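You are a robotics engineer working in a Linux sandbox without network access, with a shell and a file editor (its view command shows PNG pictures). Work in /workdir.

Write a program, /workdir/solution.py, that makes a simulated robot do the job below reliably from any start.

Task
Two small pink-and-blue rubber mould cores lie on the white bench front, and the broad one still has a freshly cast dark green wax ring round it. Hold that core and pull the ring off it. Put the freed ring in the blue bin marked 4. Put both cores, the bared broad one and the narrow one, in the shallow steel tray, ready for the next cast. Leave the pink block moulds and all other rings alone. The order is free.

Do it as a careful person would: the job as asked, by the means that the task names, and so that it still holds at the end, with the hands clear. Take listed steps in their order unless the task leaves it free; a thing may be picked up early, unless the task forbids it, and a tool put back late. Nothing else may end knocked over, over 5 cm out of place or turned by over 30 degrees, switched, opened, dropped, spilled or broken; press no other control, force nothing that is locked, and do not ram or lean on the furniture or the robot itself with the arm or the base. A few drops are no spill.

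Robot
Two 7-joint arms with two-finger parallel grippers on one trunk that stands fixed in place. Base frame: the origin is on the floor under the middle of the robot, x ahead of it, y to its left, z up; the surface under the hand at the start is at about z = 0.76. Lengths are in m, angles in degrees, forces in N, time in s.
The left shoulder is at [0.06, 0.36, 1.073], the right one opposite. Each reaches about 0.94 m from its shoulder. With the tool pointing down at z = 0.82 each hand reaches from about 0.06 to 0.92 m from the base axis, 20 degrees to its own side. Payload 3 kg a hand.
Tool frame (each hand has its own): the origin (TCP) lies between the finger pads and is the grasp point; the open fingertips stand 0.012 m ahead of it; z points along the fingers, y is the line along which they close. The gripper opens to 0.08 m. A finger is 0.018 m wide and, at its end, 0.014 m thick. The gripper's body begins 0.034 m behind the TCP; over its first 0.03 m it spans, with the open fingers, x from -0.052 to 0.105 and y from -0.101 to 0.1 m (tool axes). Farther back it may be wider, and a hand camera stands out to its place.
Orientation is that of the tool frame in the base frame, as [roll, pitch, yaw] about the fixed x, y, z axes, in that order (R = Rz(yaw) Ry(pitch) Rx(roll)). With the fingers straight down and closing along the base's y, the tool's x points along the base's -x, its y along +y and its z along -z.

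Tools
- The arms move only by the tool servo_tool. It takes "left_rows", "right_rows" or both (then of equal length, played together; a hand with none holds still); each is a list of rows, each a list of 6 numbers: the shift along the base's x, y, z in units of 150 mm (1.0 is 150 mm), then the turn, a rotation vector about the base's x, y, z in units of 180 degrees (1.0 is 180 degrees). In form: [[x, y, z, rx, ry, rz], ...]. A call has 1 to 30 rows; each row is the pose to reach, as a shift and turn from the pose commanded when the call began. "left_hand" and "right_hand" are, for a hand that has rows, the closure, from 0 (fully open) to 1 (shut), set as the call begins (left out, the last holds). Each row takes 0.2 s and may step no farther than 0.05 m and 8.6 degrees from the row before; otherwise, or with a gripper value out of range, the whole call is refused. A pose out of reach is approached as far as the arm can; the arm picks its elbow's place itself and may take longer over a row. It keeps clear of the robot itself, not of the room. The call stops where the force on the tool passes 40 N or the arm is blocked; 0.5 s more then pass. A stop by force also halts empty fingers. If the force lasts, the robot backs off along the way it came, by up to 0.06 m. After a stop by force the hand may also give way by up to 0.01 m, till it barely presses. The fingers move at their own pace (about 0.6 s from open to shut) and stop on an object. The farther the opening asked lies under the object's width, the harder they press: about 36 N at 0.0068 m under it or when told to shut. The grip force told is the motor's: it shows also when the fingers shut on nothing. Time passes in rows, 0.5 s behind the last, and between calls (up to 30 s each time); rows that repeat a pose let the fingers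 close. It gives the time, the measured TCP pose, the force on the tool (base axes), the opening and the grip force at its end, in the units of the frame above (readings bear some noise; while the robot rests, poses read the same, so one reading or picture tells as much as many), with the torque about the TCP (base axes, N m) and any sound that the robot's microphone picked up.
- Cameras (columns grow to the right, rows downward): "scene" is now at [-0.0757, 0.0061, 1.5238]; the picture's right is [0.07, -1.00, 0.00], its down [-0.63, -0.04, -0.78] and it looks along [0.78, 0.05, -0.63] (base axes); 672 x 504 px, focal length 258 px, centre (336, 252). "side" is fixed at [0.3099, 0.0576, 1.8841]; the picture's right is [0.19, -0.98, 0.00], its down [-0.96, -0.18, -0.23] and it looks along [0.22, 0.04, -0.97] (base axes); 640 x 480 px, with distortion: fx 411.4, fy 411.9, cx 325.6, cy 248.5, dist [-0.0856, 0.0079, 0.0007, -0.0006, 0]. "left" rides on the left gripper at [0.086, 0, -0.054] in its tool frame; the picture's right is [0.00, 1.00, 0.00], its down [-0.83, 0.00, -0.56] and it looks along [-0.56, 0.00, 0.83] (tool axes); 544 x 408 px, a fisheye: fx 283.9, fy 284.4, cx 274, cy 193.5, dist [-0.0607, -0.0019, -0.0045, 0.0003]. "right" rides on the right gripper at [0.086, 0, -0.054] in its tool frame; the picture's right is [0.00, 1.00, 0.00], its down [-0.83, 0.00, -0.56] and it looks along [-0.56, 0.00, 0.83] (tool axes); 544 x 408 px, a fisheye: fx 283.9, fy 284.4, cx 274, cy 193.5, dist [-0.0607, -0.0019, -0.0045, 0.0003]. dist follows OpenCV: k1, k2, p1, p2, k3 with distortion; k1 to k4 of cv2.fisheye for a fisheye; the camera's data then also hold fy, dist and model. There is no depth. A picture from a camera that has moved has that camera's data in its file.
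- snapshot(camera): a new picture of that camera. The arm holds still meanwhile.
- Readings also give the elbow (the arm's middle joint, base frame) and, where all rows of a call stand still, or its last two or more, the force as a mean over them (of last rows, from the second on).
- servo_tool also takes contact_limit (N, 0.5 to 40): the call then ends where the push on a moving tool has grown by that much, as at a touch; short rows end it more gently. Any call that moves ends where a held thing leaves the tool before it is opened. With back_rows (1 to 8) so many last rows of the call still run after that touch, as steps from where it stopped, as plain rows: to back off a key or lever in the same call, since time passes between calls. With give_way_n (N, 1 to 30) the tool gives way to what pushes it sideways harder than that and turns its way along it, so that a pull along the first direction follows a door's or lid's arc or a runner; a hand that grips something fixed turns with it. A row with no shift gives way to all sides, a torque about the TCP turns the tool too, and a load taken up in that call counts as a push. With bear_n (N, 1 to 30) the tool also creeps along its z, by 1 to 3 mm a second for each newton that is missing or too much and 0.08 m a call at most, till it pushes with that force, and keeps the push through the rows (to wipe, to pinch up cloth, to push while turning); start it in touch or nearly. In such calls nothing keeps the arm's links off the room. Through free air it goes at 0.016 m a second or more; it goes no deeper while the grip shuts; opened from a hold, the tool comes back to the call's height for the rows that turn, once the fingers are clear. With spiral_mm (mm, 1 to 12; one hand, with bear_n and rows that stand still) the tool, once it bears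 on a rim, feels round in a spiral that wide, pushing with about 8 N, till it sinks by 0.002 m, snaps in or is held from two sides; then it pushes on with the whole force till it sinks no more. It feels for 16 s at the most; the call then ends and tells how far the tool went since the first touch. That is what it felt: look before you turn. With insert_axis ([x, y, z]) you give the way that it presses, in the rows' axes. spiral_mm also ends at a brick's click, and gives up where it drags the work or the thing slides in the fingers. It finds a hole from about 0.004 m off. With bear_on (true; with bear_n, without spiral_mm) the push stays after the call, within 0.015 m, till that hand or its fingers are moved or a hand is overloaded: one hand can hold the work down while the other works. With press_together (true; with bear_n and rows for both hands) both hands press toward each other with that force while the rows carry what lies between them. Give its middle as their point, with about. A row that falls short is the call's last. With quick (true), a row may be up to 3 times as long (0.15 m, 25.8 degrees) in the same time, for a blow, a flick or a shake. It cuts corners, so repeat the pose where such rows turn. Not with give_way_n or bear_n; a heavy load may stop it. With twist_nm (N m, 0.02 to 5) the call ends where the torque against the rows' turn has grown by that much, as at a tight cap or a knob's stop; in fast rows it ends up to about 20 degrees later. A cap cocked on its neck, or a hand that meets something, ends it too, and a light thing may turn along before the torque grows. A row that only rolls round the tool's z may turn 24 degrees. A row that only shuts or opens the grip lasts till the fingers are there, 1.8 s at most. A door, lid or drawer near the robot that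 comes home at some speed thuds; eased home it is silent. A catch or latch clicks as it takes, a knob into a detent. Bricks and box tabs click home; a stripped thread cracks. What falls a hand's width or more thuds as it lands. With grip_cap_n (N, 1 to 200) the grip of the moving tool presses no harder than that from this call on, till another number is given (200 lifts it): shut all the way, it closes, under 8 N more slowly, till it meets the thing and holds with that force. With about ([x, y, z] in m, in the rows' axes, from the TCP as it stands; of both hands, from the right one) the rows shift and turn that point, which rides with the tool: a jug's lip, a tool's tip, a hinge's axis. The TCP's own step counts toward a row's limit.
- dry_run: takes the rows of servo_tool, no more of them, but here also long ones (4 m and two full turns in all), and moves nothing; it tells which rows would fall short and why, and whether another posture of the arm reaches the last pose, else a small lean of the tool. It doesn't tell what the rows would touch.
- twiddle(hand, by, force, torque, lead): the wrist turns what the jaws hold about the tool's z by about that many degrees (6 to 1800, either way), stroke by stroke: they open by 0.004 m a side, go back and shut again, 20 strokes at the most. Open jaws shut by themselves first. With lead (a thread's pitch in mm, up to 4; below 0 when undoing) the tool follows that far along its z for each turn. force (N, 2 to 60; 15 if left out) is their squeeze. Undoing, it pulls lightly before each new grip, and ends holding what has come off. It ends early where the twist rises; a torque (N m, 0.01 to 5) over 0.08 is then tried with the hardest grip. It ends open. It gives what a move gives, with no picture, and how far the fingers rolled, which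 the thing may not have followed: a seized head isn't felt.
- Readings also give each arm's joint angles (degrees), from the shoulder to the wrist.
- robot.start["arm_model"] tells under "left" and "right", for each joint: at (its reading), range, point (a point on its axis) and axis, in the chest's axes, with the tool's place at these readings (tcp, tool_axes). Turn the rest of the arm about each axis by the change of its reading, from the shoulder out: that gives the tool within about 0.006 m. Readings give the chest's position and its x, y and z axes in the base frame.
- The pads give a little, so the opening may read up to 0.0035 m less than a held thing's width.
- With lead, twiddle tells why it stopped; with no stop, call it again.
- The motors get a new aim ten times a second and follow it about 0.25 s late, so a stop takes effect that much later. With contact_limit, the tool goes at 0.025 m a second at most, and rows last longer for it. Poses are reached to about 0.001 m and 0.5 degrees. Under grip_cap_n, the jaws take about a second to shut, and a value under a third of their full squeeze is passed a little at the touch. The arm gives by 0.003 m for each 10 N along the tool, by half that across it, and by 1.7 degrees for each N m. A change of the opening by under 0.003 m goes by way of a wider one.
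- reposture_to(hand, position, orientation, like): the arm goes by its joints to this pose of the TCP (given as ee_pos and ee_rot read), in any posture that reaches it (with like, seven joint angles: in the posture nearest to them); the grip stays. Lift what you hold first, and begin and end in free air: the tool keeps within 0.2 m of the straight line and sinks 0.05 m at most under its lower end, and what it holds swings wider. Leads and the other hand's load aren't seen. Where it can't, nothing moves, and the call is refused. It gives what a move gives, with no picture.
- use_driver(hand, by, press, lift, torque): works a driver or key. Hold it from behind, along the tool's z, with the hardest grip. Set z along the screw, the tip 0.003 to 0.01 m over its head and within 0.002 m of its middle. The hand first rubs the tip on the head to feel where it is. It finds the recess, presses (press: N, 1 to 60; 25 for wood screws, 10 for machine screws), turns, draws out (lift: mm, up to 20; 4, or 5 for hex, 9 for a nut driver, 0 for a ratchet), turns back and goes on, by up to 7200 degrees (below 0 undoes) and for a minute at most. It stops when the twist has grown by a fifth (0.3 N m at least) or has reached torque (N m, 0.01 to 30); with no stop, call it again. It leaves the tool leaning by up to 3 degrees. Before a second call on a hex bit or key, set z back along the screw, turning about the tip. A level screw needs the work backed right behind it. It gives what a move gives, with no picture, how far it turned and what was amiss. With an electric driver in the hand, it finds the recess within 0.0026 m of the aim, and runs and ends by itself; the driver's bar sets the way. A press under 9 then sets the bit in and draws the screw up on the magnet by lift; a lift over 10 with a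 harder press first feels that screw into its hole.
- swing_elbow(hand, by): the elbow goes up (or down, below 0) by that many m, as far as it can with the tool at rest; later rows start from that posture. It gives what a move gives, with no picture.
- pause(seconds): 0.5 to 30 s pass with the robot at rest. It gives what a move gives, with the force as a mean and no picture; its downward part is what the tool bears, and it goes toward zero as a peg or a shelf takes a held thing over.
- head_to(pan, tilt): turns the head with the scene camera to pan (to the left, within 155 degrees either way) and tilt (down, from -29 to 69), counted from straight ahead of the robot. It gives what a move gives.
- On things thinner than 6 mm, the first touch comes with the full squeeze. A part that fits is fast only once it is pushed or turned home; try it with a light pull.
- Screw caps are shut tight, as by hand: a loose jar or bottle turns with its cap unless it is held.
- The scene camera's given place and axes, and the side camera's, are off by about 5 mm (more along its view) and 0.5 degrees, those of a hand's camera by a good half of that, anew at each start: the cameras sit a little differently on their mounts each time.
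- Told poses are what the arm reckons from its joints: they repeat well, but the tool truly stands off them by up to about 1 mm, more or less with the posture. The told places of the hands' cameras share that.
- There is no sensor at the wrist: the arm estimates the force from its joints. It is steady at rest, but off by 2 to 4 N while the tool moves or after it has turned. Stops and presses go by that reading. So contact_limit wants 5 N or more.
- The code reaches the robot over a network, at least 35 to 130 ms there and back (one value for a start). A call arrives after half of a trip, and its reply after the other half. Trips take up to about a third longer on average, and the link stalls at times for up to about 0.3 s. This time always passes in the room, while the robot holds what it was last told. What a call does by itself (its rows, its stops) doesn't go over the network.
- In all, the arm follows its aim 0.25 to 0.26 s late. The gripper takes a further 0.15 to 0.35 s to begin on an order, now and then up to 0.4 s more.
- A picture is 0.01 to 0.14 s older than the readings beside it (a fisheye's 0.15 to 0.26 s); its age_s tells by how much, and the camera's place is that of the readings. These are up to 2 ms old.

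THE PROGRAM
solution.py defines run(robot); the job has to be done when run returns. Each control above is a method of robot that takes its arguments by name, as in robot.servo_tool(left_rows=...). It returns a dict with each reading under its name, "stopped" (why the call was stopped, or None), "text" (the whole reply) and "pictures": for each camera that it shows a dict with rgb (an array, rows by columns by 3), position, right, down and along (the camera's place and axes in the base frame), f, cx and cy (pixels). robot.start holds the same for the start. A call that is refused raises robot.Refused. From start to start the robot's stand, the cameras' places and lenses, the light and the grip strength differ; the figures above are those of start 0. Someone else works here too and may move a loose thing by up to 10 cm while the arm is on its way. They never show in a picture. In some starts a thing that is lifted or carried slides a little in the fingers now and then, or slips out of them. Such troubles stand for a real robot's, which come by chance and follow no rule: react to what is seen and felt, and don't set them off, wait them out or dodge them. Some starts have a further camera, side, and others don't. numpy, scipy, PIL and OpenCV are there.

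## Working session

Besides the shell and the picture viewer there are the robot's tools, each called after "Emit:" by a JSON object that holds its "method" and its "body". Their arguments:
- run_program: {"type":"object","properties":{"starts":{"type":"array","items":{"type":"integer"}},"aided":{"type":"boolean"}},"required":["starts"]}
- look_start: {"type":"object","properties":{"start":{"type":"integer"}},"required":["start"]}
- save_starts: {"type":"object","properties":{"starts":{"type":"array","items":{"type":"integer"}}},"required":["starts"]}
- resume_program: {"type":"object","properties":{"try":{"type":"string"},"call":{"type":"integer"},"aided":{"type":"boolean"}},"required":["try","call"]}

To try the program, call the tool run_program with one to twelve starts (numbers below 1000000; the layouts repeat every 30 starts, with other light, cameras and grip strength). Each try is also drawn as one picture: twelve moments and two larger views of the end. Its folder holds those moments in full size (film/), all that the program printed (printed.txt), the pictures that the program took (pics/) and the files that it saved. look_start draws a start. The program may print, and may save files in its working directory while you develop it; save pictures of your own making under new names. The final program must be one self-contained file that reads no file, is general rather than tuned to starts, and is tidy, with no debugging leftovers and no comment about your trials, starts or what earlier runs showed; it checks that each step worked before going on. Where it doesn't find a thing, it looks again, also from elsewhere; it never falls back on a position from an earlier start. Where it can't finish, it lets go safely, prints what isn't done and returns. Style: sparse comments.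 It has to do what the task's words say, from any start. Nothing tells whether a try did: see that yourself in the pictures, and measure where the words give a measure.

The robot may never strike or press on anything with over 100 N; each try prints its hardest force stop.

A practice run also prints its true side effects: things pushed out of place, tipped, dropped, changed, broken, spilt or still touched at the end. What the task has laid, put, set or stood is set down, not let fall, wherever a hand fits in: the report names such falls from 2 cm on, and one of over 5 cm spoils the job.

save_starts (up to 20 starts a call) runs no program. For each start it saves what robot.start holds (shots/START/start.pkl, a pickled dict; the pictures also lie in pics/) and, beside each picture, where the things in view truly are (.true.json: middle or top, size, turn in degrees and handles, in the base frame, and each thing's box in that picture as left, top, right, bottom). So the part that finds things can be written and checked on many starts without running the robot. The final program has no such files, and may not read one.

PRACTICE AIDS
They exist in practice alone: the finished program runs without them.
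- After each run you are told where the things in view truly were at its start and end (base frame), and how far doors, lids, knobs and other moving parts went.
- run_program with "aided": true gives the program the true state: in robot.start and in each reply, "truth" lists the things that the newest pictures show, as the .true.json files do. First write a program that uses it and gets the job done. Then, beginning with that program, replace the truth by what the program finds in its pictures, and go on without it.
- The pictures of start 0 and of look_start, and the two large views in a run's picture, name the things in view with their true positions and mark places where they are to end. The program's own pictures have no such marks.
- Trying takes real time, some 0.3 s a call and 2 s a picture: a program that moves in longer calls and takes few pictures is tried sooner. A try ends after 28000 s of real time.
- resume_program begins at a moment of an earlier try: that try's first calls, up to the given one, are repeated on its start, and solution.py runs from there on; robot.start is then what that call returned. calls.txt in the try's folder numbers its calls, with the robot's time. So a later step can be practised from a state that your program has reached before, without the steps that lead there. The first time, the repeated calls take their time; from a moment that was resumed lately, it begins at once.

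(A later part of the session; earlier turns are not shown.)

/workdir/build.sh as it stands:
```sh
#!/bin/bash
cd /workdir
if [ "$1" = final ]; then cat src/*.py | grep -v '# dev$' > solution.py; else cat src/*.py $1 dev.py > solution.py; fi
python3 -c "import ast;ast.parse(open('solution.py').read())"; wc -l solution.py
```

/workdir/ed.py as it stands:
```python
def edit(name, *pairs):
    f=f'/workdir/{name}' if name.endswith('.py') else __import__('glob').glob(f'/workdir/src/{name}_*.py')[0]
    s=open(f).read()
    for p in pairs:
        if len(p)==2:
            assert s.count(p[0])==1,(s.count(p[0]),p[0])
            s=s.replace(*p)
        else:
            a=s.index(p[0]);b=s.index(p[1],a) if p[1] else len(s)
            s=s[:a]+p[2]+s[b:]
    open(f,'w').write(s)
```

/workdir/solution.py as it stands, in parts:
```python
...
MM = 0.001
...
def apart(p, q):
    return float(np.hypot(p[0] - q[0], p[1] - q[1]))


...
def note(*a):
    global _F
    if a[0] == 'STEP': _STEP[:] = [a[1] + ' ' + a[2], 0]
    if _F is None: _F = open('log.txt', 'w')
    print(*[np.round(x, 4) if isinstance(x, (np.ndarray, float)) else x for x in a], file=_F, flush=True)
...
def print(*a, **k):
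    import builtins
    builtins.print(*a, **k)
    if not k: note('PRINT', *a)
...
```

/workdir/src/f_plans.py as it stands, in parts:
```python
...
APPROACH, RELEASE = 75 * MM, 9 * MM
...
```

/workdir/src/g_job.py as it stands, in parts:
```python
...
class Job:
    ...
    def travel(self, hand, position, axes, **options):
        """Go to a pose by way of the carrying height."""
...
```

View /workdir/v/a.png

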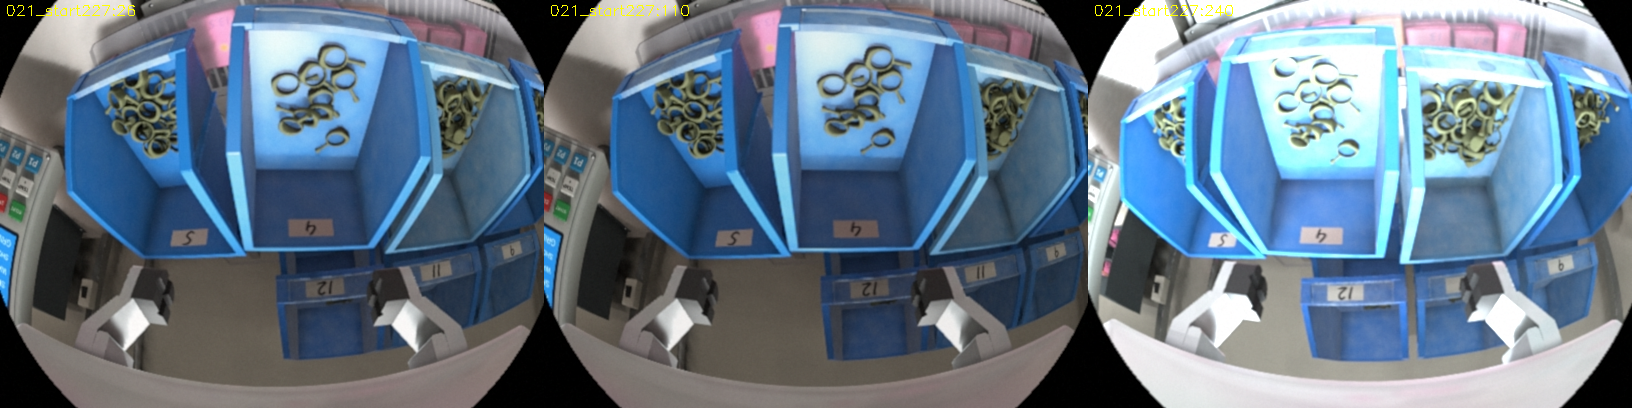

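```bash
cd /workdir && PYTHONPATH=. python3 - <<'E'
from ed import edit
edit('g',("if 12 <= len(new) <= 300:","if 5 <= len(new) <= 300:"),
("""        self.blocked.append((position, axes))
        self.travel(hand, position - APPROACH * axes[:, 2], axes, opening=opening)
        self.blocked.pop()
""","""        try:
            self.travel(hand, position - APPROACH * axes[:, 2], axes, opening=opening)
        except Trouble:
            self.blocked.append((position, axes))
            raise
"""))
E
./build.sh final; cat src/a_base.py src/b_colour.py src/c_things.py | grep -v '# dev$'
```

```text
1365 solution.py
"""Pull a wax ring off its mould core, put the ring in bin 4 and both cores in the steel tray."""
import itertools
from dataclasses import dataclass, replace
from functools import cached_property, partial

import cv2
import numpy as np
from scipy import ndimage, optimize
from scipy.spatial.transform import Rotation

X, Y, Z = np.eye(3)
MM = 0.001
BENCH_Z = 0.76
SIDE = {"left": 1, "right": -1}
OTHER = {"left": "right", "right": "left"}


class Trouble(Exception):
    """A step did not work; it uses up that many of a thing's tries."""
    weight = 1


class NotFound(Trouble):
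    weight = 3


class OutOfReach(Trouble):
    weight = 2


def attempt(action, *arguments, **options):
    try:
        action(*arguments, **options)
    except Trouble as trouble:
        print(f"Setback: {trouble}.")


# ---------------------------------------------------------------- geometry

def unit(v):
    v = np.asarray(v, float)
    return v / max(np.linalg.norm(v), 1e-12)


def turn(axis, degrees):
    return Rotation.from_rotvec(unit(axis) * np.radians(degrees)).as_matrix()


def frame(z, y):
    z = unit(z)
    y = unit(y - z * (y @ z))
    return np.column_stack([np.cross(y, z), y, z])


def heading(v):
    return float(np.degrees(np.arctan2(v[1], v[0])))


def wrap(degrees, period=360):
    return (degrees + period / 2) % period - period / 2


def at_height(p, z):
    return np.array([p[0], p[1], z])


def apart(p, q):
    return float(np.hypot(p[0] - q[0], p[1] - q[1]))


def polish(cost, start, steps, calls=400):
    start, steps = np.asarray(start, float), np.asarray(steps, float)
    simplex = np.vstack([np.zeros(len(start)), np.eye(len(start))])
    found = optimize.minimize(lambda v: cost(start + v * steps), simplex[0], method="Nelder-Mead",
                              options=dict(initial_simplex=simplex, xatol=0.03, fatol=1e9, maxfev=calls))
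    return start + found.x * steps, float(found.fun)


DOWN = frame(-Z, Y)
CAMERA_AT = np.array([0.086, 0.0, -0.054])


# ---------------------------------------------------------------- pictures

class View:
    """A picture with its camera model; mount is the camera's offset in the base frame."""

    def __init__(self, picture, mount=0.0):
        self.rgb = np.asarray(picture["rgb"], np.float32)
        self.origin = np.asarray(picture["position"], float) + mount
        self.axes = np.array([picture["right"], picture["down"], picture["along"]], float)
        self.focal = np.array([picture["f"], picture.get("fy", picture["f"])])
        self.centre = np.array([picture["cx"], picture["cy"]])
        self.lens = picture["dist"] if picture.get("model") == "fisheye" else None
        self.smooth = cv2.GaussianBlur(self.rgb, (0, 0), 0.8)
        self.gradients = {}

    @cached_property
    def balanced(self):
        """The picture with the colour cast of its grey parts taken out."""
        pixels = self.smooth[::3, ::3].reshape(-1, 3)
        top, low = pixels.max(1), pixels.min(1)
        grey = pixels[(top < 245) & (low > 30) & (top - low < 0.25 * top)]
        if len(grey) < 50:
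            return self.smooth
        return self.smooth / np.median(grey / grey.mean(1, keepdims=True), 0)

    @cached_property
    def colours(self):
        """How pink, blue and wax green each pixel is, from 0 to 1."""
        lost_in_glare = ramp(self.smooth, 235, 252) * np.maximum(self.smooth - self.smooth[..., 1:2] - 15, 0)
        r, g, b = np.moveaxis(self.balanced + lost_in_glare, 2, 0)
        pink = ramp(excess(r, g), 0.09, 0.19) * ramp(excess(b, g), -0.02, 0.04)
        blue = ramp(excess(b, r), 0.12, 0.30) * ramp(excess(b, g), 0.02, 0.08)
        olive = band(excess(g, b), 0.05, 0.13, 0.22, 0.27) * band(excess(g, r), -0.05, -0.01, 0.12, 0.2)
        return np.dstack([pink, blue, olive * band(g, 9, 18, 165, 190)]).astype(np.float32)

    def slopes(self, blur):
        if blur not in self.gradients:
            tone = cv2.GaussianBlur(np.log(self.rgb.mean(2) + 20), (0, 0), blur)
            self.gradients[blur] = np.dstack(np.gradient(tone)[::-1]) * np.float32(blur)
        return self.gradients[blur]

    def stretch(self, angle):
        k, s = self.lens, angle * angle
        return 1 + s * (k[0] + s * (k[1] + s * (k[2] + s * k[3])))

    def project(self, points):
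        q = (np.asarray(points) - self.origin) @ self.axes.T
        if self.lens is None:
            return self.centre + self.focal * q[..., :2] / np.maximum(q[..., 2:], 1e-3)
        radius = np.hypot(q[..., 0], q[..., 1]) + 1e-12
        angle = np.minimum(np.arctan2(radius, q[..., 2]), 1.5)
        return self.centre + self.focal * q[..., :2] * (angle * self.stretch(angle) / radius)[..., None]

    def rays(self, pixels):
        q = (np.asarray(pixels, float) - self.centre) / self.focal
        radius = np.linalg.norm(q, axis=-1, keepdims=True) + 1e-12
        angle = np.arctan(radius)
        for _ in range(0 if self.lens is None else 12):
            angle = np.minimum(radius / self.stretch(angle), 1.5)
        return np.concatenate([q / radius * np.sin(angle), np.cos(angle)], -1) @ self.axes

    def on_plane(self, pixels, level, normal=Z):
        rays = self.rays(pixels)
        slope = rays @ normal
        reach = (level - self.origin @ normal) / np.where(np.abs(slope) < 1e-6, 1e-6, slope)
        return self.origin + rays * np.where(reach > 0, reach, 50.0)[..., None]

    def sample(self, image, points, outside=0.0):
        pixels = self.project(points).astype(np.float32)
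        flat = pixels.reshape(-1, 2)
        padded = np.pad(flat, ((0, -len(flat) % 512), (0, 0))).reshape(-1, 512, 2)
        values = cv2.remap(image, padded, None, cv2.INTER_LINEAR, borderValue=(outside,) * 4)
        values = values.reshape((-1,) + image.shape[2:])[:len(flat)]
        return values.reshape(pixels.shape[:-1] + image.shape[2:])

    def scale(self, point):
        """Metres per pixel at a point."""
        return float(np.linalg.norm(point - self.origin) / self.focal[0])


def crossing(lines):
    """The point nearest to lines given as (origin, direction)."""
    across = [np.eye(3) - np.outer(d, d) for _, d in lines]
    return np.linalg.lstsq(sum(across), sum(a @ o for a, (o, _) in zip(across, lines)), rcond=None)[0]


def blobs(mask, least):
    """The pixels (column, row) of each connected patch of a mask."""
    labels, _ = ndimage.label(mask, np.ones((3, 3)))
    for number, box in enumerate(ndimage.find_objects(labels), 1):
        rows, columns = np.nonzero(labels[box] == number)
        if len(rows) >= least:
            yield np.column_stack([columns + box[1].start, rows + box[0].start])


def ramp(value, low, high):
    return np.clip((value - low) / (high - low), 0, 1)


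def band(value, none_below, full_from, full_to, none_above):
    return ramp(value, none_below, full_from) * ramp(value, none_above, full_to)


def excess(a, b):
    return (a - b) / (a + b + 12)


def camera_mount(pictures):
    """How far a hand camera sits off its told place (tool axes), from the edges of the open finger pads."""
    nominal = dict(position=CAMERA_AT, right=Y, down=[-0.8268, 0, -0.5625], along=[-0.5625, 0, 0.8268])
    views = [View({**picture, **nominal}) for picture in pictures]
    dark, light = [], []
    for side, t in itertools.product((-1, 1), np.linspace(0, 1, 8)):
        for edge, out in (([10.7, side * 48.4, 5.9 - 12 * t], side * 0.6 * Y),
                          ([10.7, side * (40 + 7 * t), 7.9], 0.8 * Z)):
            dark.append((edge - out) * MM)
            light.append((edge + out) * MM)

    def contrast(offsets):
        offsets = np.atleast_2d(offsets)[:, None]
        total = 0
        for view in views:
            grey = np.sqrt(view.smooth.mean(2))
            pad = view.sample(grey, dark - offsets)
            total += np.sqrt(np.maximum(view.sample(grey, light - offsets) - pad, 0)).mean(1) - 0.3 * pad.std(1)
        return total

    grid = np.array(list(itertools.product(np.arange(-9, 9.1, 0.9) * MM, repeat=3)))
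    return polish(lambda offset: -contrast(offset)[0], grid[np.argmax(contrast(grid))], [0.5 * MM] * 3)[0]


# ---------------------------------------------------------------- the cores and the ring
# A core's x runs from its pink end to its blue end, and y along the ring's sprue.

PINK, BLUE, WAX, PLAIN = (255, 0, 0), (0, 255, 0), (0, 0, 255), (0, 0, 0)
RING_SEAT = 10 * MM * X


def section(x, wide, thick, bevel):
    return [(x, i * y, k * z) for i in (-1, 1) for k in (-1, 1)
            for y, z in ((wide, thick - bevel), (wide - bevel, thick))]


def piece(colour, *sections):
    return colour, np.array([point for s in sections for point in section(*s)]) * MM


def ring_pieces():
    def cut(angle):
        signet = (1 - np.cos(angle)) / 2
        half, outer = 1.7 + 2.6 * signet ** 3, 11 + 2.3 * min(1, 1.5 * signet ** 6)
        return [(x, r * np.cos(angle), r * np.sin(angle)) for x in (-half, half) for r in (9.5, outer)]

    angles = np.linspace(0, 2 * np.pi, 13)
    hoop = [cut(a) + cut(b) for a, b in zip(angles, angles[1:])]
    sprue = [[(x, y, z) for y in ends for _, x, z in section(0, r, r, 0.55 * r)]
             for ends, r in (((11, 24), 1.0), ((24, 36.5), 1.0), ((36.5, 40), 1.8))]
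    return [(WAX, np.array(points) * MM) for points in hoop + sprue]


SHAPES = {
    "ring": ring_pieces(),
    "broad": [piece(PINK, (-16, 5.3, 5.3, 0.5), (-11.2, 5.3, 5.3, 0.5)),
              piece(PINK, (-11.2, 7, 4.9, 1), (-4.1, 8.4, 5.4, 1)),
              piece(PLAIN, (-4.1, 8.4, 5.4, 1), (-1.2, 8.4, 5.4, 1)),
              piece(BLUE, (-1.2, 8.4, 5.4, 1.5), (4, 8.6, 5.2, 2)),
              piece(BLUE, (4, 8.6, 5.2, 2), (14, 8.6, 5.2, 2), (16, 7.6, 4.2, 2))],
    "narrow": [piece(PINK, (-16, 4.8, 4.9, 0.5), (-10.4, 4.8, 4.9, 0.5)),
               piece(PINK, (-10.4, 7, 5.6, 1), (1.3, 7, 5.6, 1)),
               piece(PLAIN, (1.3, 7, 5.6, 1), (5.8, 7, 5.6, 1)),
               piece(BLUE, (5.8, 5.2, 4.4, 1.5), (9, 4.8, 4.4, 1.5), (16, 1.2, 1.2, 0.5))],
}
SHAPES["cast"] = SHAPES["broad"] + [(colour, points + RING_SEAT) for colour, points in SHAPES["ring"]]
ON_END = [turn(Y, 90), turn(Y, -90)]
RESTS = {
    "ring": [turn(Y, 90), turn(X, -12), turn(X, 90)],
    "broad": [np.eye(3), turn(X, 90)] + ON_END,
    "narrow": [np.eye(3), turn(X, 90), turn(Y, -90)],
    "cast": [turn(Y, -16) @ turn(X, roll) for roll in (0, 180, 90)] + ON_END,
}
MIDDLE = {"ring": 4 * MM * Y, "cast": 2 * MM * (X + Y), "broad": MM * X, "narrow": -3 * MM * X}
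CORES = ("cast", "broad", "narrow")
NAMES = {"ring": "wax ring", "broad": "broad core", "narrow": "narrow core", "cast": "core with the ring"}

# How far a first guess may be off: three shifts in mm, three turns in degrees.
LYING = np.array([20, 20, 0.5, 2, 2, 40])
LYING_ANYWHERE = np.array([20, 20, 10, 8, 8, 40])
PINCHED = np.array([2.5, 1, 2.5, 5, 6, 2])


@dataclass(eq=False)
class Thing:
    kind: str
    position: np.ndarray
    axes: np.ndarray
    match: float = 0.0

    def pieces(self):
        return [(colour, self.position + points @ self.axes.T) for colour, points in SHAPES[self.kind]]

    def points(self):
        return np.vstack([points for _, points in self.pieces()])

    def bottom(self):
        return float(self.points()[:, 2].min())

    def at(self, local):
        return self.position + self.axes @ local

    def out_of(self, position, axes):
        """From a frame's coordinates into those that the frame is given in."""
        return replace(self, position=position + axes @ self.position, axes=axes @ self.axes)

    def into(self, position, axes):
        return self.out_of(-axes.T @ position, axes.T)


def bulky(view, scale):
    """Where a view shows pink, blue or green far too large for a core or a ring: moulds, bins and belts."""
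    r, g, b = np.moveaxis(view.balanced, 2, 0)
    belt = ndimage.binary_opening((excess(g, r) > 0.13) & (g > b) & (b > r), np.ones((2, 5)))
    coloured = view.colours[..., 0] > 0.3, view.colours[..., 1] > 0.3, ndimage.binary_dilation(belt, iterations=5)
    mask = np.zeros(view.colours.shape, np.uint8)
    for channel, patches in enumerate(coloured):
        for pixels in blobs(ndimage.binary_opening(patches, np.ones((3, 3))), 800 * (MM / scale) ** 2):
            mask[pixels[:, 1], pixels[:, 0], channel] = 1
    return cv2.dilate(mask, np.ones((5, 5), np.uint8)).astype(np.float32)


class Patch:
    """The colours of a view round a point, to be compared with drawings of a thing among other, known pieces."""

    def __init__(self, view, point, reach=48 * MM, among=()):
        self.view, self.among = view, list(among)
        scale = view.scale(point)
        self.zoom = min(1.0, scale / (0.75 * MM))
        self.size = int(2 * reach / scale * self.zoom) + 2
        self.corner = view.project(point) - reach / scale
        warp = np.column_stack([np.eye(2), -self.corner]) * self.zoom
        self.weight = cv2.warpAffine(1 - bulky(view, scale), warp, (self.size,) * 2)
        self.seen = cv2.warpAffine(view.colours, warp, (self.size,) * 2) * self.weight

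    def draw(self, thing):
        pieces = thing.pieces() + self.among
        points = np.vstack([p for _, p in pieces])
        ends = np.cumsum([0] + [len(p) for _, p in pieces])
        pixels = (((self.view.project(points) - self.corner) * self.zoom * 3 + 1) * 16).astype(np.int32)
        depths = np.add.reduceat(np.linalg.norm(points - self.view.origin, axis=1), ends[:-1]) / np.diff(ends)
        sheet = np.zeros((3 * self.size, 3 * self.size, 3), np.uint8)
        for i in np.argsort(-depths):
            cv2.fillConvexPoly(sheet, cv2.convexHull(pixels[ends[i]:ends[i + 1]]), pieces[i][0], cv2.LINE_8, 4)
        return cv2.blur(sheet, (3, 3))[1::3, 1::3] * self.weight / 255

    def misfit(self, thing, blur):
        return cv2.GaussianBlur(self.draw(thing) - self.seen, (0, 0), blur)[::2, ::2].ravel()

    def overlap(self, thing):
        """What the drawing and the picture have in common on and near the thing, and what they could have."""
        drawn, seen = (cv2.GaussianBlur(image, (0, 0), 1.2) for image in (self.draw(thing), self.seen))
        near = cv2.dilate((drawn.max(2) > 0.1).astype(np.uint8), np.ones((11, 11), np.uint8)) > 0
        return np.array([2 * (drawn * seen).sum(), (drawn ** 2).sum() + (seen[near] ** 2).sum() + 1])


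def fit(guess, patches, leeway, about=None, blurs=(3, 3, 2, 1.5, 1, 1)):
    """The pose near a guess that agrees best with the pictures; about is the frame in which the leeway counts."""
    pivot, basis = about or (guess.position, np.eye(3))
    local = guess.into(pivot, basis)

    def posed(x):
        return local.out_of(pivot + basis @ x[:3] * MM, basis @ Rotation.from_rotvec(np.radians(x[3:])).as_matrix())

    def misfit(x, blur):
        return np.concatenate([patch.misfit(posed(x), blur) for patch in patches] + [x / leeway / blur])

    x = np.zeros(6)
    for blur in blurs:
        steps = np.diag([0.5, 0.5, 0.5, 2, 2, 2]) * blur
        here = misfit(x, blur)
        slopes = np.array([(misfit(x + step, blur) - misfit(x - step, blur)) / 2 for step in steps])
        change = -steps @ np.linalg.solve(slopes @ slopes.T + 0.01 * np.eye(6), slopes @ here)
        x = min((x + share * change for share in (0, 0.5, 1, 2)), key=lambda v: (misfit(v, blur) ** 2).sum())
    common, possible = sum(patch.overlap(posed(x)) for patch in patches)
    return replace(posed(x), match=float(common / possible))


def best_of(things, patches, blur=1.2):
    return sorted(things, key=lambda thing: sum((patch.misfit(thing, blur) ** 2).sum() for patch in patches))


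def identify(views, point, kinds, leeway, among=()):
    """Which of the kinds lies at a point, and how."""
    patches = [Patch(view, point, among=among) for view in views]

    def guesses(kind):
        rounds = ([turn(Z, yaw) @ rest for yaw in range(0, 360, 15)] for rest in RESTS[kind])
        return best_of([best_of([Thing(kind, point - axes @ MIDDLE[kind], axes) for axes in turns], patches, 2.5)[0]
                        for turns in rounds], patches, 2.5)

    point = fit(guesses(kinds[0])[0], patches, leeway, blurs=(3, 2)).at(MIDDLE[kinds[0]])
    fits = [fit(guess, patches, leeway, blurs=(3, 2, 1)) for kind in kinds for guess in guesses(kind)[:2]]
    return fit(best_of(fits, patches)[0], patches, leeway / 2, blurs=(1, 1))


def things_at(views, point, kinds, leeway):
    """What lies at a point: one thing or, where one doesn't account for the colours, two that touch."""
    first = identify(views, point, kinds, leeway)
    if first.match > 0.85 and apart(first.at(MIDDLE[first.kind]), point) < 7 * MM:
        return [first]
    around = [identify(views, point + turn(Z, angle) @ X * 14 * MM, kinds, leeway) for angle in range(0, 360, 60)]
    best, *rest = best_of([first] + around, [Patch(view, point, 60 * MM) for view in views])
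    beside = [other.position for other in rest if apart(other.position, best.position) > 12 * MM and other.match > 0.75]
    things = [best] + [identify(views, place, kinds, leeway, best.pieces()) for place in beside[:1]]
    return [thing for thing in things if thing.match > 0.75]


def sightings(view, kind, level=BENCH_Z):
    """Points just over a level where a view shows a small patch in the colours of that kind."""
    scale = (view.origin[2] - level) / view.focal[0] * 1.15
    small = view.colours * (1 - bulky(view, scale)) > 0.4
    mask = small[..., 2] if kind == "ring" else small[..., :2].any(2)
    gap = np.ones((int(8 * MM / scale) + 2,) * 2, np.uint8)
    for pixels in blobs(cv2.dilate(mask.astype(np.uint8), gap), 1):
        pink, blue, _ = (view.colours[pixels[:, 1], pixels[:, 0]] > 0.3).sum(0)
        fitting = blue < 0.2 * len(pixels) if kind == "ring" else min(pink, blue) >= 2
        pixels = pixels[mask[pixels[:, 1], pixels[:, 0]]]
        point = view.on_plane(pixels.mean(0), level + 6 * MM)
        area = len(pixels) * (view.scale(point) / MM) ** 2
        if fitting and 35 < area < 1100 and view.scale(point) < 1.5 * MM:
            yield point


def mould_points(views, around):
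    """Points that fill the pink moulds near a place: the columns that show pink from the bench upward."""
    steps = np.arange(-0.15, 0.15, 5 * MM)
    grid = np.stack(np.meshgrid(around[0] + steps, around[1] + steps, BENCH_Z + np.arange(6, 61, 6) * MM), -1)
    shown = []
    for view in views:
        pink = cv2.erode(bulky(view, view.scale(around))[..., 0], np.ones((3, 3), np.uint8))
        solid = ndimage.binary_fill_holes(cv2.morphologyEx(pink, cv2.MORPH_CLOSE, np.ones((9, 9), np.uint8)))
        shown.append(view.sample(solid.astype(np.float32) * 2 - 1, grid))
    filled = (np.min(shown, 0) > -0.5) & (np.max(shown, 0) > 0.5)
    return grid[np.logical_and.accumulate(filled, 2)]
```

```bash
cd /workdir && cat src/e_arms.py src/f_plans.py | grep -v '# dev$'
```

```text
# ---------------------------------------------------------------- the arms

WIDE_OPEN, EMPTY = 80 * MM, 1.2 * MM
TIP, PAD_HALF = 12 * MM, 9 * MM
ELBOW_UP = [5, 10, 20, 135, 0, 40, 25]


def clearance(points, position, axes, opening):
    """The least distance from points to a hand at that pose; below 0 where one is inside it."""
    if not len(points):
        return 1.0
    gap = opening / MM / 2
    low, high = np.array([[(-10, gap, -12), (10, gap + 14, 12)], [(-12, gap, -34), (12, gap + 38, -12)],
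                          [(-30, -101, -150), (30, 101, -34)], [(-52, -30, -100), (105, 30, -34)]]).swapaxes(0, 1) * MM
    local = (points - position) @ axes
    local[:, 1] = np.abs(local[:, 1])
    out = np.maximum(low - local[:, None], local[:, None] - high)
    return float((np.linalg.norm(np.maximum(out, 0), axis=2) + np.minimum(out.max(2), 0)).min())


def tip_drop(axes):
    """How far the fingertips reach below the TCP."""
    return -TIP * axes[2, 2] + PAD_HALF * abs(axes[2, 0])


def shoulder(hand):
    return np.array([0.06, 0.36 * SIDE[hand], 1.073])


def wrist_strain(hand, position, yaw):
    """The cost of pointing down with that yaw; it rises steeply toward the ends of the wrist's range."""
    return 3 * ((SIDE[hand] * (yaw - heading(position - shoulder(hand))) + 10) / 100) ** 4


def within_reach(hand, position, axes):
    """The nearest position on that level at which the arm is neither stretched out nor folded up."""
    wrist = position - 0.207 * axes[:, 2] - shoulder(hand)
    span = np.linalg.norm(wrist)
    return position + unit(at_height(wrist, 0)) * (np.clip(span, 0.36, 0.785) - span)


class Arms:
    def __init__(self, robot):
        self.robot, self.readings = robot, robot.start
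        self.mounts = {hand: np.zeros(3) for hand in SIDE}

    def pose(self, hand):
        axes = Rotation.from_euler("xyz", self.readings[hand + "_ee_rot"], degrees=True).as_matrix()
        return np.array(self.readings[hand + "_ee_pos"], float), axes

    def width(self, hand):
        return self.readings[hand + "_gripper_width"]

    def fingers(self, hand):
        """The fingertips as pieces that hide what lies behind them."""
        position, axes = self.pose(hand)
        gap = self.width(hand) / MM / 2
        box = np.array(list(itertools.product((-10, 10), (gap, gap + 13), (-12, 8)))) * MM
        return [(PLAIN, position + box * (1, side, 1) @ axes.T) for side in (-1, 1)]

    def picture(self, hand):
        self.readings = self.robot.pause(seconds=0.5)
        return self.robot.snapshot(camera=hand)["pictures"][hand]

    def look(self, hand):
        return View(self.picture(hand), self.pose(hand)[1] @ self.mounts[hand])

    def course(self, hand, stops, step):
        """Poses a row apart; turns are counted from straight down, so that the wrist never winds round."""
        marks = [np.append(p, Rotation.from_matrix(axes @ DOWN.T).as_rotvec()) for p, axes in [self.pose(hand), *stops]]
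        poses = []
        for a, b in zip(marks, marks[1:]):
            count = int(max(np.linalg.norm((b - a)[:3]) / step, np.linalg.norm((b - a)[3:]) / np.radians(8))) + 1
            poses += [(m[:3], Rotation.from_rotvec(m[3:]).as_matrix() @ DOWN) for m in np.linspace(a, b, count + 1)[1:]]
        return poses + poses[-1:]

    def rows(self, hand, poses):
        position, axes = self.pose(hand)
        return [np.append((p - position) / 0.15, Rotation.from_matrix(a @ axes.T).as_rotvec() / np.pi).tolist()
                for p, a in poses]

    def reaches(self, hand, *stops):
        poses = self.course(hand, stops, 0.04)
        rows = self.rows(hand, poses[::-(len(poses) // 20 + 1)][::-1])
        try:
            return "fall short" not in self.robot.dry_run(**{hand + "_rows": rows})["text"]
        except self.robot.Refused:
            return False

    def wound_up(self, hand):
        return bool((np.abs(self.readings[hand + "_joint angles"])[[0, 2, 4]] > (35, 25, 25)).any())

    def unwind(self, hand, position):
        """Go by the joints to a position, pointing down, with the elbow up."""
        try:
            self.readings = self.robot.reposture_to(hand=hand, position=position.tolist(),
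                                                    orientation=[180, 0, 180], like=ELBOW_UP)
        except self.robot.Refused as refusal:
            self.move(hand, (position, DOWN))

    def servo(self, hand, rows, opening=None, **options):
        if opening is not None:
            options[hand + "_hand"] = float(np.clip(1 - opening / WIDE_OPEN, 0, 1))
        try:
            self.readings = self.robot.servo_tool(**{hand + "_rows": rows}, **options)
        except self.robot.Refused as refusal:
            raise Trouble(f"a move of the {hand} arm was refused: {refusal}") from refusal
        return self.readings["stopped"]

    def move(self, hand, *stops, step=0.04, **options):
        poses = self.course(hand, stops, step)
        for first in range(0, len(poses), 30):
            stopped = self.servo(hand, self.rows(hand, poses[first:first + 30]), **options)
            if stopped:
                raise Trouble(f"the {hand} arm stopped: {stopped}")
        position, axes = self.pose(hand)
        if np.linalg.norm(position - poses[-1][0]) > 6 * MM or np.abs(axes - poses[-1][1]).max() > 0.06:
            raise Trouble(f"the {hand} arm fell short")

    def feel(self, hand, position, step=3 * MM, force=6):
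        """Go straight toward a position; True where a touch ends the move."""
        poses = self.course(hand, [(position, self.pose(hand)[1])], step)
        return any(self.servo(hand, self.rows(hand, poses[first:first + 30]), contact_limit=force)
                   for first in range(0, len(poses), 30))

    def shift(self, hand, by, **options):
        position, axes = self.pose(hand)
        self.move(hand, (position + by, axes), **options)

    def grip(self, hand, opening):
        self.servo(hand, [[0.0] * 6], opening)


# ---------------------------------------------------------------- plans

WAIST = {"cast": -10 * MM * X, "broad": -3 * MM * X, "narrow": -4 * MM * X}
KNOB = RING_SEAT + 42 * MM * Y
APPROACH, RELEASE = 75 * MM, 9 * MM


def crowding(gap, wanted=10 * MM):
    """The cost of having less room than wanted."""
    return max(wanted - gap, 0) / (2 * MM)


def toppled(thing):
    """Whether a core stands on its end, or the sprue points up where the hand would come."""
    on_end = thing.kind != "ring" and abs(thing.axes[2, 0]) > 0.7
    return on_end or thing.kind in ("cast", "ring") and thing.axes[2, 1] > 0.7


def fit_to_pull(hand, held):
    """Whether a hand has the core across its sides, with the sprue toward the other hand."""
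    return abs(held.axes[0, 0]) > 0.75 and SIDE[hand] * held.axes[1, 1] < -0.9


def grasps(thing, floor, obstacles, ready, tried):
    """Ways to take a lying thing, as (hand, position, axes, opening), the best first."""
    if thing.kind == "ring":
        askews = (0, -20, 20, -40, 40) if abs(thing.axes[2, 0]) > 0.7 else (0, -20, 20)
        length, pinches = thing.axes[:, 1], [(askew, thing.position, 40 * MM) for askew in askews]
    else:
        length, pinches = thing.axes[:, 0], [(0, thing.at(WAIST[thing.kind]), 33 * MM), (90, thing.position, 46 * MM)]
    plans = []
    for hand, (askew, point, opening), about, lean in itertools.product(SIDE, pinches, (0, 180), (0, -15, 15, 30)):
        yaw = wrap(heading(length) + askew + about)
        axes = turn(Z, yaw) @ turn(Y, lean) @ DOWN
        height = floor + tip_drop(axes) + 1.6 * MM
        position = point + axes[:, 2] * (height - point[2]) / axes[2, 2]
        room = clearance(obstacles, position, axes, opening)
        if room < -5 * MM or clearance(obstacles, position - APPROACH * axes[:, 2], axes, opening) < 0:
            continue
        cost = abs(lean) / 12 + abs(askew) / 30 + wrist_strain(hand, position, yaw) + (hand != ready)
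        cost += 8 * (thing.kind == "cast" and not fit_to_pull(hand, thing.into(position, axes)))
        cost += crowding(room) ** 2 / 2
        cost += 50 * apart(position, within_reach(hand, position, axes))
        cost += 8 * sum(apart(position, p) < 0.01 and (axes * a).sum() > 2.96 for p, a in tried)
        plans.append((cost, hand, position, axes, opening))
    plans.sort(key=lambda plan: plan[0])
    return [plan[1:] for plan in plans]


def sprue_grasp(cast, holder_axes):
    """The pose that pinches the sprue's knob along the core's axis, leaning away from the holding hand."""
    sprue = cast.axes[:, 1]
    outward = cast.axes[:, 2] * np.sign(cast.axes[:, 2] @ holder_axes[:, 2])
    z = -np.cos(np.radians(33)) * sprue - np.sin(np.radians(33)) * outward
    return cast.at(KNOB), frame(z, np.cross(z, outward))


def tray_places(tray, hand, held, width, taken, obstacles):
    """Poses over the tray's floor for a hand that holds a core, the best first."""
    plans = []
    for x, y, yaw in itertools.product(range(-20, 21, 10), range(-36, 37, 12), (0, -45, 45, -90, 90)):
        axes = tray.axes @ turn(Z, yaw) @ DOWN
        position = tray.at([x * MM, y * MM, TRAY_FLOOR + TIP])
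        core = held.out_of(position, axes)
        cost = abs(x + 5) / 20 + abs(abs(y) - 26) / 12 + abs(yaw) / 45 + y / 200
        cost += wrist_strain(hand, position, heading(-axes[:, 0])) / 2
        if core.kind == "cast":
            regrip = at_height(core.at(WAIST["cast"]), position[2]), turn(Z, wrap(heading(core.axes[:, 0]), 180)) @ DOWN
            cost += 6 * (1 - abs(core.axes[1, 1])) + 2 * crowding(clearance(obstacles, *regrip, 33 * MM), 14 * MM)
        cost += crowding(clearance(obstacles, position, axes, width + RELEASE + 4 * MM))
        cost += crowding(tray.margin(core.points(), TRAY_HALF), 15 * MM)
        for other in taken:
            cost += crowding(min(apart(other, p) for p in core.points()), 36 * MM)
            cost += crowding(clearance(other[None], position, axes, width + RELEASE), 22 * MM)
        plans.append((cost, position, axes))
    return [plan[1:] for plan in sorted(plans, key=lambda plan: plan[0])]


def bin_places(found, held, width, contents):
    """Ways to stand the held ring on a free part of the bin's floor, as (position, axes, nudge), the best first.

    The nudge is the sideways move that then lays a ring standing on its signet flat.
    """
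    walls, plans = bin_walls(), []
    for pitch, roll in itertools.product((25, 35, 45, 55), (-28, 0, 28)):
        axes = turn((-0.78, 0, 0.63), roll) @ turn(Y, -pitch) @ DOWN
        ring = held.out_of(np.zeros(3), axes)
        points = ring.points()
        low, high = sorted((ring.at(-13 * MM * Y), ring.at(40 * MM * Y)), key=lambda end: end[2])
        nudge = np.sign(roll) * (46 - 0.6 * abs(roll)) * MM * Y * (ring.axes[2, 1] > 0.6)
        lying = np.linspace(low, low + 53 * MM * unit(at_height(high - low + nudge, 0)), 5)
        options = []
        for x, y in itertools.product(range(-80, -29, 5), range(-30, 31, 6)):
            position = np.array([x * MM, y * MM, BIN_FLOOR - points[:, 2].min()])
            cost = 5 * abs(ring.axes[2, 1]) + 30 * max(0.3 - abs(ring.axes[2, 0]), 0)
            cost += 3 * crowding((BIN_INSIDE - np.abs(position + points)[:, :2]).min(), 9 * MM)
            cost += 0.4 * crowding((BIN_INSIDE - np.abs(position + lying)[:, :2]).min(), 10 * MM)
            if len(contents):
                gaps = np.linalg.norm((position + lying[:, None] - contents)[..., :2], axis=2).min(1)
                cost += crowding(gaps[0], 17 * MM) + 0.3 * crowding(gaps[1], 14 * MM)
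            options += [(cost + fall / 2, position + fall * MM * Z) for fall in range(0, 31, 3)]
        best = (np.inf, None)
        for cost, position in sorted(options, key=lambda option: option[0]):
            if cost >= best[0]:
                break
            room = min(clearance(walls, p, axes, width + RELEASE) for p in (position, position + nudge))
            best = min(best, (cost + 6 * crowding(room, 7 * MM), position), key=lambda option: option[0])
        plans.append((best[0], found.at(best[1]), found.axes @ axes, found.axes @ nudge))
    return [plan[1:] for plan in sorted(plans, key=lambda plan: plan[0])]
```

```bash
cd /workdir && grep -n "as refusal" -A2 src/e_arms.py; python3 -m pyflakes solution.py 2>&1 | head; python3 - <<'E'
import ast,re,collections
s=open('/workdir/solution.py').read()
t=ast.parse(s)
loads=collections.Counter(n.id for n in ast.walk(t) if isinstance(n,ast.Name) and isinstance(n.ctx,ast.Load))
attrs=collections.Counter(n.attr for n in ast.walk(t) if isinstance(n,ast.Attribute) and isinstance(n.ctx,ast.Load))
for n in t.body:
    if isinstance(n,(ast.FunctionDef,ast.ClassDef)) and not loads[n.name]: print('unused',n.name)
    if isinstance(n,ast.Assign):
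        for m in ast.walk(n):
            if isinstance(m,ast.Name) and isinstance(m.ctx,ast.Store) and not loads[m.id]: print('unused const',m.id)
    if isinstance(n,ast.ClassDef):
        for m in n.body:
            if isinstance(m,ast.FunctionDef) and not attrs[m.name] and m.name!='__init__': print('unused method',m.name)
for f in ast.walk(t):
    if isinstance(f,ast.FunctionDef):
        st={m.id for m in ast.walk(f) if isinstance(m,ast.Name) and isinstance(m.ctx,ast.Store)}|{a.arg for a in f.args.args}|{h.name for h in ast.walk(f) if isinstance(h,ast.ExceptHandler) and h.name}
        ld={m.id for m in ast.walk(f) if isinstance(m,ast.Name) and isinstance(m.ctx,ast.Load)}
        u=st-ld-{'_','self'}
        if u: print(f.name,u)
print([(i+1,len(l)) for i,l in enumerate(s.splitlines()) if len(l)>120])
print(re.findall(r'.*\b(?:note|tell|truth|pickle|open)\(.*',s))
E
grep -n "#" solution.py
```

```text
98:        except self.robot.Refused as refusal:
99-            note('refused', refusal)  # dev
100-            self.move(hand, (position, DOWN))
--
107:        except self.robot.Refused as refusal:
108-            raise Trouble(f"a move of the {hand} arm was refused: {refusal}") from refusal
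109-        return self.readings["stopped"]
python3.13: No module named pyflakes
unused run
unwind {'refusal'}
[(618, 122), (1060, 124), (1125, 125)]
[]
38:# ---------------------------------------------------------------- geometry
83:# ---------------------------------------------------------------- pictures
214:# ---------------------------------------------------------------- the cores and the ring
215:# A core's x runs from its pink end to its blue end, and y along the ring's sprue.
267:# How far a first guess may be off: three shifts in mm, three turns in degrees.
427:# ---------------------------------------------------------------- the tray and the bin
622:# ---------------------------------------------------------------- the arms
755:# ---------------------------------------------------------------- plans
866:# ---------------------------------------------------------------- the job
884:    # -------- moving about
959:            # One view tells little of the depth, so the known pose then counts for more.
969:    # -------- finding things
1055:        # A ring that lies far off is one of the others.
1096:    # -------- the steps
1131:        # A ring is so flat that the fingertips have to feel for what it lies on.
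1316:    # -------- the order of work
```

```bash
cd /workdir && PYTHONPATH=. python3 - <<'E'
from ed import edit
edit('e',("""        except self.robot.Refused as refusal:
            note('refused', refusal)  # dev
""","""        except self.robot.Refused:
"""))
edit('d',("""    fronts = [(x, y, z) for y in range(-160, 161, 10) for x, z in ((-97, 34), (-89, 34), (-110, 0), (-125, 0), (-140, 0))]
""","""    ledge = ((-97, 34), (-89, 34), (-110, 0), (-125, 0), (-140, 0))
    fronts = [(x, y, z) for y in range(-160, 161, 10) for x, z in ledge]
"""))
edit('g',("""                if apart(point, place) > 0.2 or apart(point, last) > radius or any(apart(point, p) < 0.02 for p in checked):
                    continue
""","""                far = apart(point, place) > 0.2 or apart(point, last) > radius
                if far or any(apart(point, p) < 0.02 for p in checked):
                    continue
"""),
("""            if again.match < 0.7 or apart(again.position, thing.position) > 5 * MM or (again.axes * thing.axes).sum() < 2.95:
""","""            turned = (again.axes * thing.axes).sum() < 2.95
            if again.match < 0.7 or apart(again.position, thing.position) > 5 * MM or turned:
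"""))
E
./build.sh final; awk 'length>120' solution.py; cp solution.py final_v1.py
```

```text
1368 solution.py
```

Emit:
{"method": "run_program", "body": {"starts": [2042,2043,2044,2045,2046,2047,2048,2049,2050,2051,2052,2053]}}

```text
start 2042: the program ran to its end; ended at 218 s after 147 calls; force stops 0; side effects: none; picture: runs/022_start2042/film.png
truly, at the start (base frame, m): broad mould core middle [0.498, -0.042, 0.769], turned 22.0 degrees; freshly cast wax ring middle [0.502, -0.026, 0.772], turned 22.0 degrees; parts bin marked four top [0.88, -0.058, 0.864], turned -100.0 degrees; steel ring tray top [0.49, 0.17, 0.763], turned -90.0 degrees; narrow mould core middle [0.562, -0.124, 0.766], turned -79.0 degrees; emergency stop middle [0.705, -0.487, 1.057], slid to 0.0 (shut 0.0, open 0.007); heat key middle [0.747, -0.44, 0.989], slid to -0.0 (shut 0.0, open 0.002); fan key middle [0.767, -0.418, 0.989], slid to -0.0 (shut 0.0, open 0.002); power switch middle [0.695, -0.478, 0.964], turned to 90.0 degrees (shut 0.0, open 90.0); back key middle [0.786, -0.397, 0.989], slid to -0.0 (shut 0.0, open 0.002); zero key middle [0.743, -0.437, 0.963], slid to -0.0 (shut 0.0, open 0.002); time minus key middle [0.762, -0.415, 0.963], slid to -0.0 (shut 0.0, open 0.002); stop key middle [0.806, -0.375, 0.989], slid to -0.0 (shut 0.0, open 0.002); mould top middle [0.616, 0.138, 0.786], turned -91.0 degrees; time plus key middle [0.782, -0.393, 0.963], slid to -0.0 (shut 0.0, open 0.002); mould top middle [0.615, 0.085, 0.789], turned -91.0 degrees
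truly, at the end (base frame, m): broad mould core middle [0.48, 0.195, 0.769], turned 179.0 degrees; freshly cast wax ring middle [0.812, -0.055, 0.868], turned -178.0 degrees; parts bin marked four top [0.88, -0.058, 0.864], turned -100.0 degrees; steel ring tray top [0.49, 0.17, 0.763], turned -90.0 degrees; narrow mould core middle [0.491, 0.147, 0.769], turned -91.0 degrees; sample case lid middle [0.474, 0.605, 0.789], turned to -0.0 degrees (shut 0.0, open 105.0); emergency stop middle [0.705, -0.487, 1.057], slid to 0.0 (shut 0.0, open 0.007); sample case middle [0.475, 0.605, 0.773], turned -90.0 degrees; power switch middle [0.695, -0.478, 0.964], turned to 90.0 degrees (shut 0.0, open 90.0); work card middle [0.545, 0.436, 0.76], its own corners [[0.534, 0.526, 0.76], [0.464, 0.395, 0.761], [0.557, 0.346, 0.76], [0.626, 0.477, 0.76]], 100% lying open; wax ring middle [0.619, 0.526, 0.776], turned -87.0 degrees; ring mould middle [0.607, 0.525, 0.77], turned -87.0 degrees; heat key middle [0.747, -0.44, 0.989], slid to -0.0 (shut 0.0, open 0.002); zero key middle [0.743, -0.437, 0.963], slid to -0.0 (shut 0.0, open 0.002); mould top middle [0.595, 0.583, 0.769], turned -79.0 degrees; talc pouch middle [0.524, -0.246, 0.778]
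truly, parts that move: emergency stop slides from 0 (shut) to 7 (open) mm: 0 at the start, 0 to 0 on the way, 0 at the end; heat key slides from 0 (shut) to 2 (open) mm: -0 at the start, -0 to -0 on the way, -0 at the end; fan key slides from 0 (shut) to 2 (open) mm: -0 at the start, -0 to -0 on the way, -0 at the end; power switch turns from 0 (shut) to 90 (open) degrees: 90 at the start, 90 to 90 on the way, 90 at the end; back key slides from 0 (shut) to 2 (open) mm: -0 at the start, -0 to -0 on the way, -0 at the end; zero key slides from 0 (shut) to 2 (open) mm: -0 at the start, -0 to -0 on the way, -0 at the end; time minus key slides from 0 (shut) to 2 (open) mm: -0 at the start, -0 to -0 on the way, -0 at the end; stop key slides from 0 (shut) to 2 (open) mm: -0 at the start, -0 to -0 on the way, -0 at the end
Done.

start 2043: the program ran to its end; ended at 207 s after 142 calls; force stops 0; side effects: none; picture: runs/022_start2043/film.png
truly, at the start (base frame, m): broad mould core middle [0.448, 0.008, 0.769], turned 22.0 degrees; freshly cast wax ring middle [0.452, 0.024, 0.772], turned 22.0 degrees; parts bin marked four top [0.83, -0.009, 0.864], turned -100.0 degrees; steel ring tray top [0.44, 0.22, 0.763], turned -90.0 degrees; narrow mould core middle [0.512, -0.074, 0.766], turned -79.0 degrees; wax ring middle [0.823, 0.278, 0.896], turned -16.0 degrees; emergency stop middle [0.655, -0.437, 1.057], slid to 0.0 (shut 0.0, open 0.007); wax ring middle [0.822, 0.296, 0.896], turned 173.0 degrees; wax ring middle [0.828, 0.272, 0.89], turned -160.0 degrees; wax ring middle [0.815, 0.285, 0.881], turned -137.0 degrees; wax ring middle [0.819, 0.306, 0.88], turned 97.0 degrees; wax ring middle [0.817, 0.274, 0.883], turned 163.0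 degrees; wax ring middle [0.828, 0.309, 0.869], turned -102.0 degrees; wax ring middle [0.816, 0.254, 0.874], turned -95.0 degrees; wax ring middle [0.829, 0.33, 0.87], turned 71.0 degrees; wax ring middle [0.864, 0.308, 0.879], turned -46.0 degrees
truly, at the end (base frame, m): broad mould core middle [0.448, 0.246, 0.769], turned -179.0 degrees; freshly cast wax ring middle [0.759, -0.003, 0.868], turned -178.0 degrees; parts bin marked four top [0.831, -0.009, 0.864], turned -100.0 degrees; steel ring tray top [0.44, 0.22, 0.763], turned -90.0 degrees; narrow mould core middle [0.443, 0.194, 0.769], turned -90.0 degrees; emergency stop middle [0.655, -0.437, 1.057], slid to 0.0 (shut 0.0, open 0.007); power switch middle [0.645, -0.428, 0.964], turned to 90.0 degrees (shut 0.0, open 90.0); sample case lid middle [0.424, 0.655, 0.789], turned to -0.0 degrees (shut 0.0, open 105.0); work card middle [0.495, 0.486, 0.76], its own corners [[0.484, 0.576, 0.76], [0.414, 0.445, 0.761], [0.507, 0.396, 0.76], [0.577, 0.526, 0.76]], 100% lying open; sample case middle [0.425, 0.655, 0.773], turned -90.0 degrees; heat key middle [0.697, -0.391, 0.989], slid to -0.0 (shut 0.0, open 0.002); zero key middle [0.692, -0.387, 0.963], slid to -0.0 (shut 0.0, open 0.002); wax ring middle [0.569, 0.575, 0.776], turned -87.0 degrees; ring mould middle [0.558, 0.575, 0.77], turned -87.0 degrees; fan key middle [0.716, -0.369, 0.989], slid to -0.0 (shut 0.0, open 0.002); time minus key middle [0.712, -0.365, 0.963], slid to -0.0 (shut 0.0, open 0.002)
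truly, parts that move: emergency stop slides from 0 (shut) to 7 (open) mm: 0 at the start, 0 to 0 on the way, 0 at the end; power switch turns from 0 (shut) to 90 (open) degrees: 90 at the start, 90 to 90 on the way, 90 at the end; heat key slides from 0 (shut) to 2 (open) mm: -0 at the start, -0 to -0 on the way, -0 at the end; zero key slides from 0 (shut) to 2 (open) mm: -0 at the start, -0 to -0 on the way, -0 at the end; fan key slides from 0 (shut) to 2 (open) mm: -0 at the start, -0 to -0 on the way, -0 at the end; shallow bench drawer slides from 0 (shut) to 155 (open) mm: 0 at the start, 0 to 0 on the way, 0 at the end; sample case lid turns from 0 (shut) to 105 (open) degrees: -0 at the start, -0 to -0 on the way, -0 at the end; time minus key slides from 0 (shut) to 2 (open) mm: -0 at the start, -0 to -0 on the way, -0 at the end
Done.

start 2044: the program ran to its end; ended at 213 s after 141 calls; force stops 0; side effects: none; picture: runs/022_start2044/film.png
truly, at the start (base frame, m): broad mould core middle [0.448, -0.042, 0.769], turned 22.0 degrees; freshly cast wax ring middle [0.452, -0.026, 0.772], turned 22.0 degrees; parts bin marked four top [0.83, -0.059, 0.864], turned -100.0 degrees; steel ring tray top [0.44, 0.17, 0.763], turned -90.0 degrees; narrow mould core middle [0.512, -0.124, 0.766], turned -79.0 degrees; emergency stop middle [0.655, -0.487, 1.057], slid to 0.0 (shut 0.0, open 0.007); fan key middle [0.716, -0.419, 0.989], slid to -0.0 (shut 0.0, open 0.002); back key middle [0.736, -0.397, 0.989], slid to -0.0 (shut 0.0, open 0.002); heat key middle [0.697, -0.441, 0.989], slid to -0.0 (shut 0.0, open 0.002); stop key middle [0.756, -0.375, 0.989], slid to -0.0 (shut 0.0, open 0.002); start key middle [0.776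, -0.353, 0.989], slid to -0.0 (shut 0.0, open 0.002); time minus key middle [0.712, -0.415, 0.963], slid to -0.0 (shut 0.0, open 0.002); time plus key middle [0.732, -0.393, 0.963], slid to -0.0 (shut 0.0, open 0.002); zero key middle [0.692, -0.437, 0.963], slid to -0.0 (shut 0.0, open 0.002); temp minus key middle [0.752, -0.371, 0.963], slid to -0.0 (shut 0.0, open 0.002); temp plus key middle [0.771, -0.349, 0.963], slid to -0.0 (shut 0.0, open 0.002)
truly, at the end (base frame, m): broad mould core middle [0.439, 0.194, 0.769], turned 180.0 degrees; freshly cast wax ring middle [0.759, -0.058, 0.868], turned -175.0 degrees; parts bin marked four top [0.83, -0.059, 0.864], turned -100.0 degrees; steel ring tray top [0.44, 0.17, 0.763], turned -90.0 degrees; narrow mould core middle [0.443, 0.147, 0.769], turned -91.0 degrees; emergency stop middle [0.655, -0.487, 1.057], slid to 0.0 (shut 0.0, open 0.007); power switch middle [0.645, -0.478, 0.964], turned to 90.0 degrees (shut 0.0, open 90.0); sample case lid middle [0.424, 0.605, 0.789], turned to -0.0 degrees (shut 0.0, open 105.0); sample case middle [0.425, 0.605, 0.773], turned -90.0 degrees; work card middle [0.495, 0.436, 0.76], its own corners [[0.484, 0.526, 0.76], [0.414, 0.395, 0.761], [0.507, 0.346, 0.76], [0.577, 0.476, 0.76]], 100% lying open; heat key middle [0.697, -0.441, 0.989], slid to -0.0 (shut 0.0, open 0.002); zero key middle [0.692, -0.437, 0.963], slid to -0.0 (shut 0.0, open 0.002); wax ring middle [0.569, 0.525, 0.776], turned -87.0 degrees; ring mould middle [0.558, 0.525, 0.77], turned -87.0 degrees; fan key middle [0.716, -0.419, 0.989], slid to -0.0 (shut 0.0, open 0.002); mould top middle [0.545, 0.583, 0.769], turned -79.0 degrees
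truly, parts that move: emergency stop slides from 0 (shut) to 7 (open) mm: 0 at the start, 0 to 0 on the way, 0 at the end; fan key slides from 0 (shut) to 2 (open) mm: -0 at the start, -0 to -0 on the way, -0 at the end; back key slides from 0 (shut) to 2 (open) mm: -0 at the start, -0 to -0 on the way, -0 at the end; heat key slides from 0 (shut) to 2 (open) mm: -0 at the start, -0 to -0 on the way, -0 at the end; stop key slides from 0 (shut) to 2 (open) mm: -0 at the start, -0 to -0 on the way, -0 at the end; start key slides from 0 (shut) to 2 (open) mm: -0 at the start, -0 to -0 on the way, -0 at the end; time minus key slides from 0 (shut) to 2 (open) mm: -0 at the start, -0 to -0 on the way, -0 at the end; time plus key slides from 0 (shut) to 2 (open) mm: -0 at the start, -0 to -0 on the way, -0 at the end
Done.

start 2045: the program ran to its end; ended at 219 s after 142 calls; force stops 0; side effects: none; picture: runs/022_start2045/film.png
truly, at the start (base frame, m): broad mould core middle [0.398, 0.008, 0.769], turned 22.0 degrees; freshly cast wax ring middle [0.402, 0.024, 0.772], turned 22.0 degrees; parts bin marked four top [0.78, -0.008, 0.864], turned -100.0 degrees; steel ring tray top [0.39, 0.22, 0.763], turned -90.0 degrees; narrow mould core middle [0.462, -0.074, 0.766], turned -79.0 degrees; start key middle [0.726, -0.303, 0.989], slid to -0.0 (shut 0.0, open 0.002); stop key middle [0.706, -0.325, 0.989], slid to -0.0 (shut 0.0, open 0.002); temp plus key middle [0.721, -0.299, 0.963], slid to -0.0 (shut 0.0, open 0.002); back key middle [0.686, -0.347, 0.989], slid to -0.0 (shut 0.0, open 0.002); temp minus key middle [0.702, -0.321, 0.963], slid to -0.0 (shut 0.0, open 0.002); fan key middle [0.667, -0.368, 0.989], slid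 to -0.0 (shut 0.0, open 0.002); time plus key middle [0.682, -0.343, 0.963], slid to -0.0 (shut 0.0, open 0.002); first program key middle [0.717, -0.295, 0.936], slid to -0.0 (shut 0.0, open 0.002); second program key middle [0.697, -0.317, 0.936], slid to -0.0 (shut 0.0, open 0.002); time minus key middle [0.662, -0.365, 0.963], slid to -0.0 (shut 0.0, open 0.002); heat key middle [0.647, -0.39, 0.989], slid to -0.0 (shut 0.0, open 0.002)
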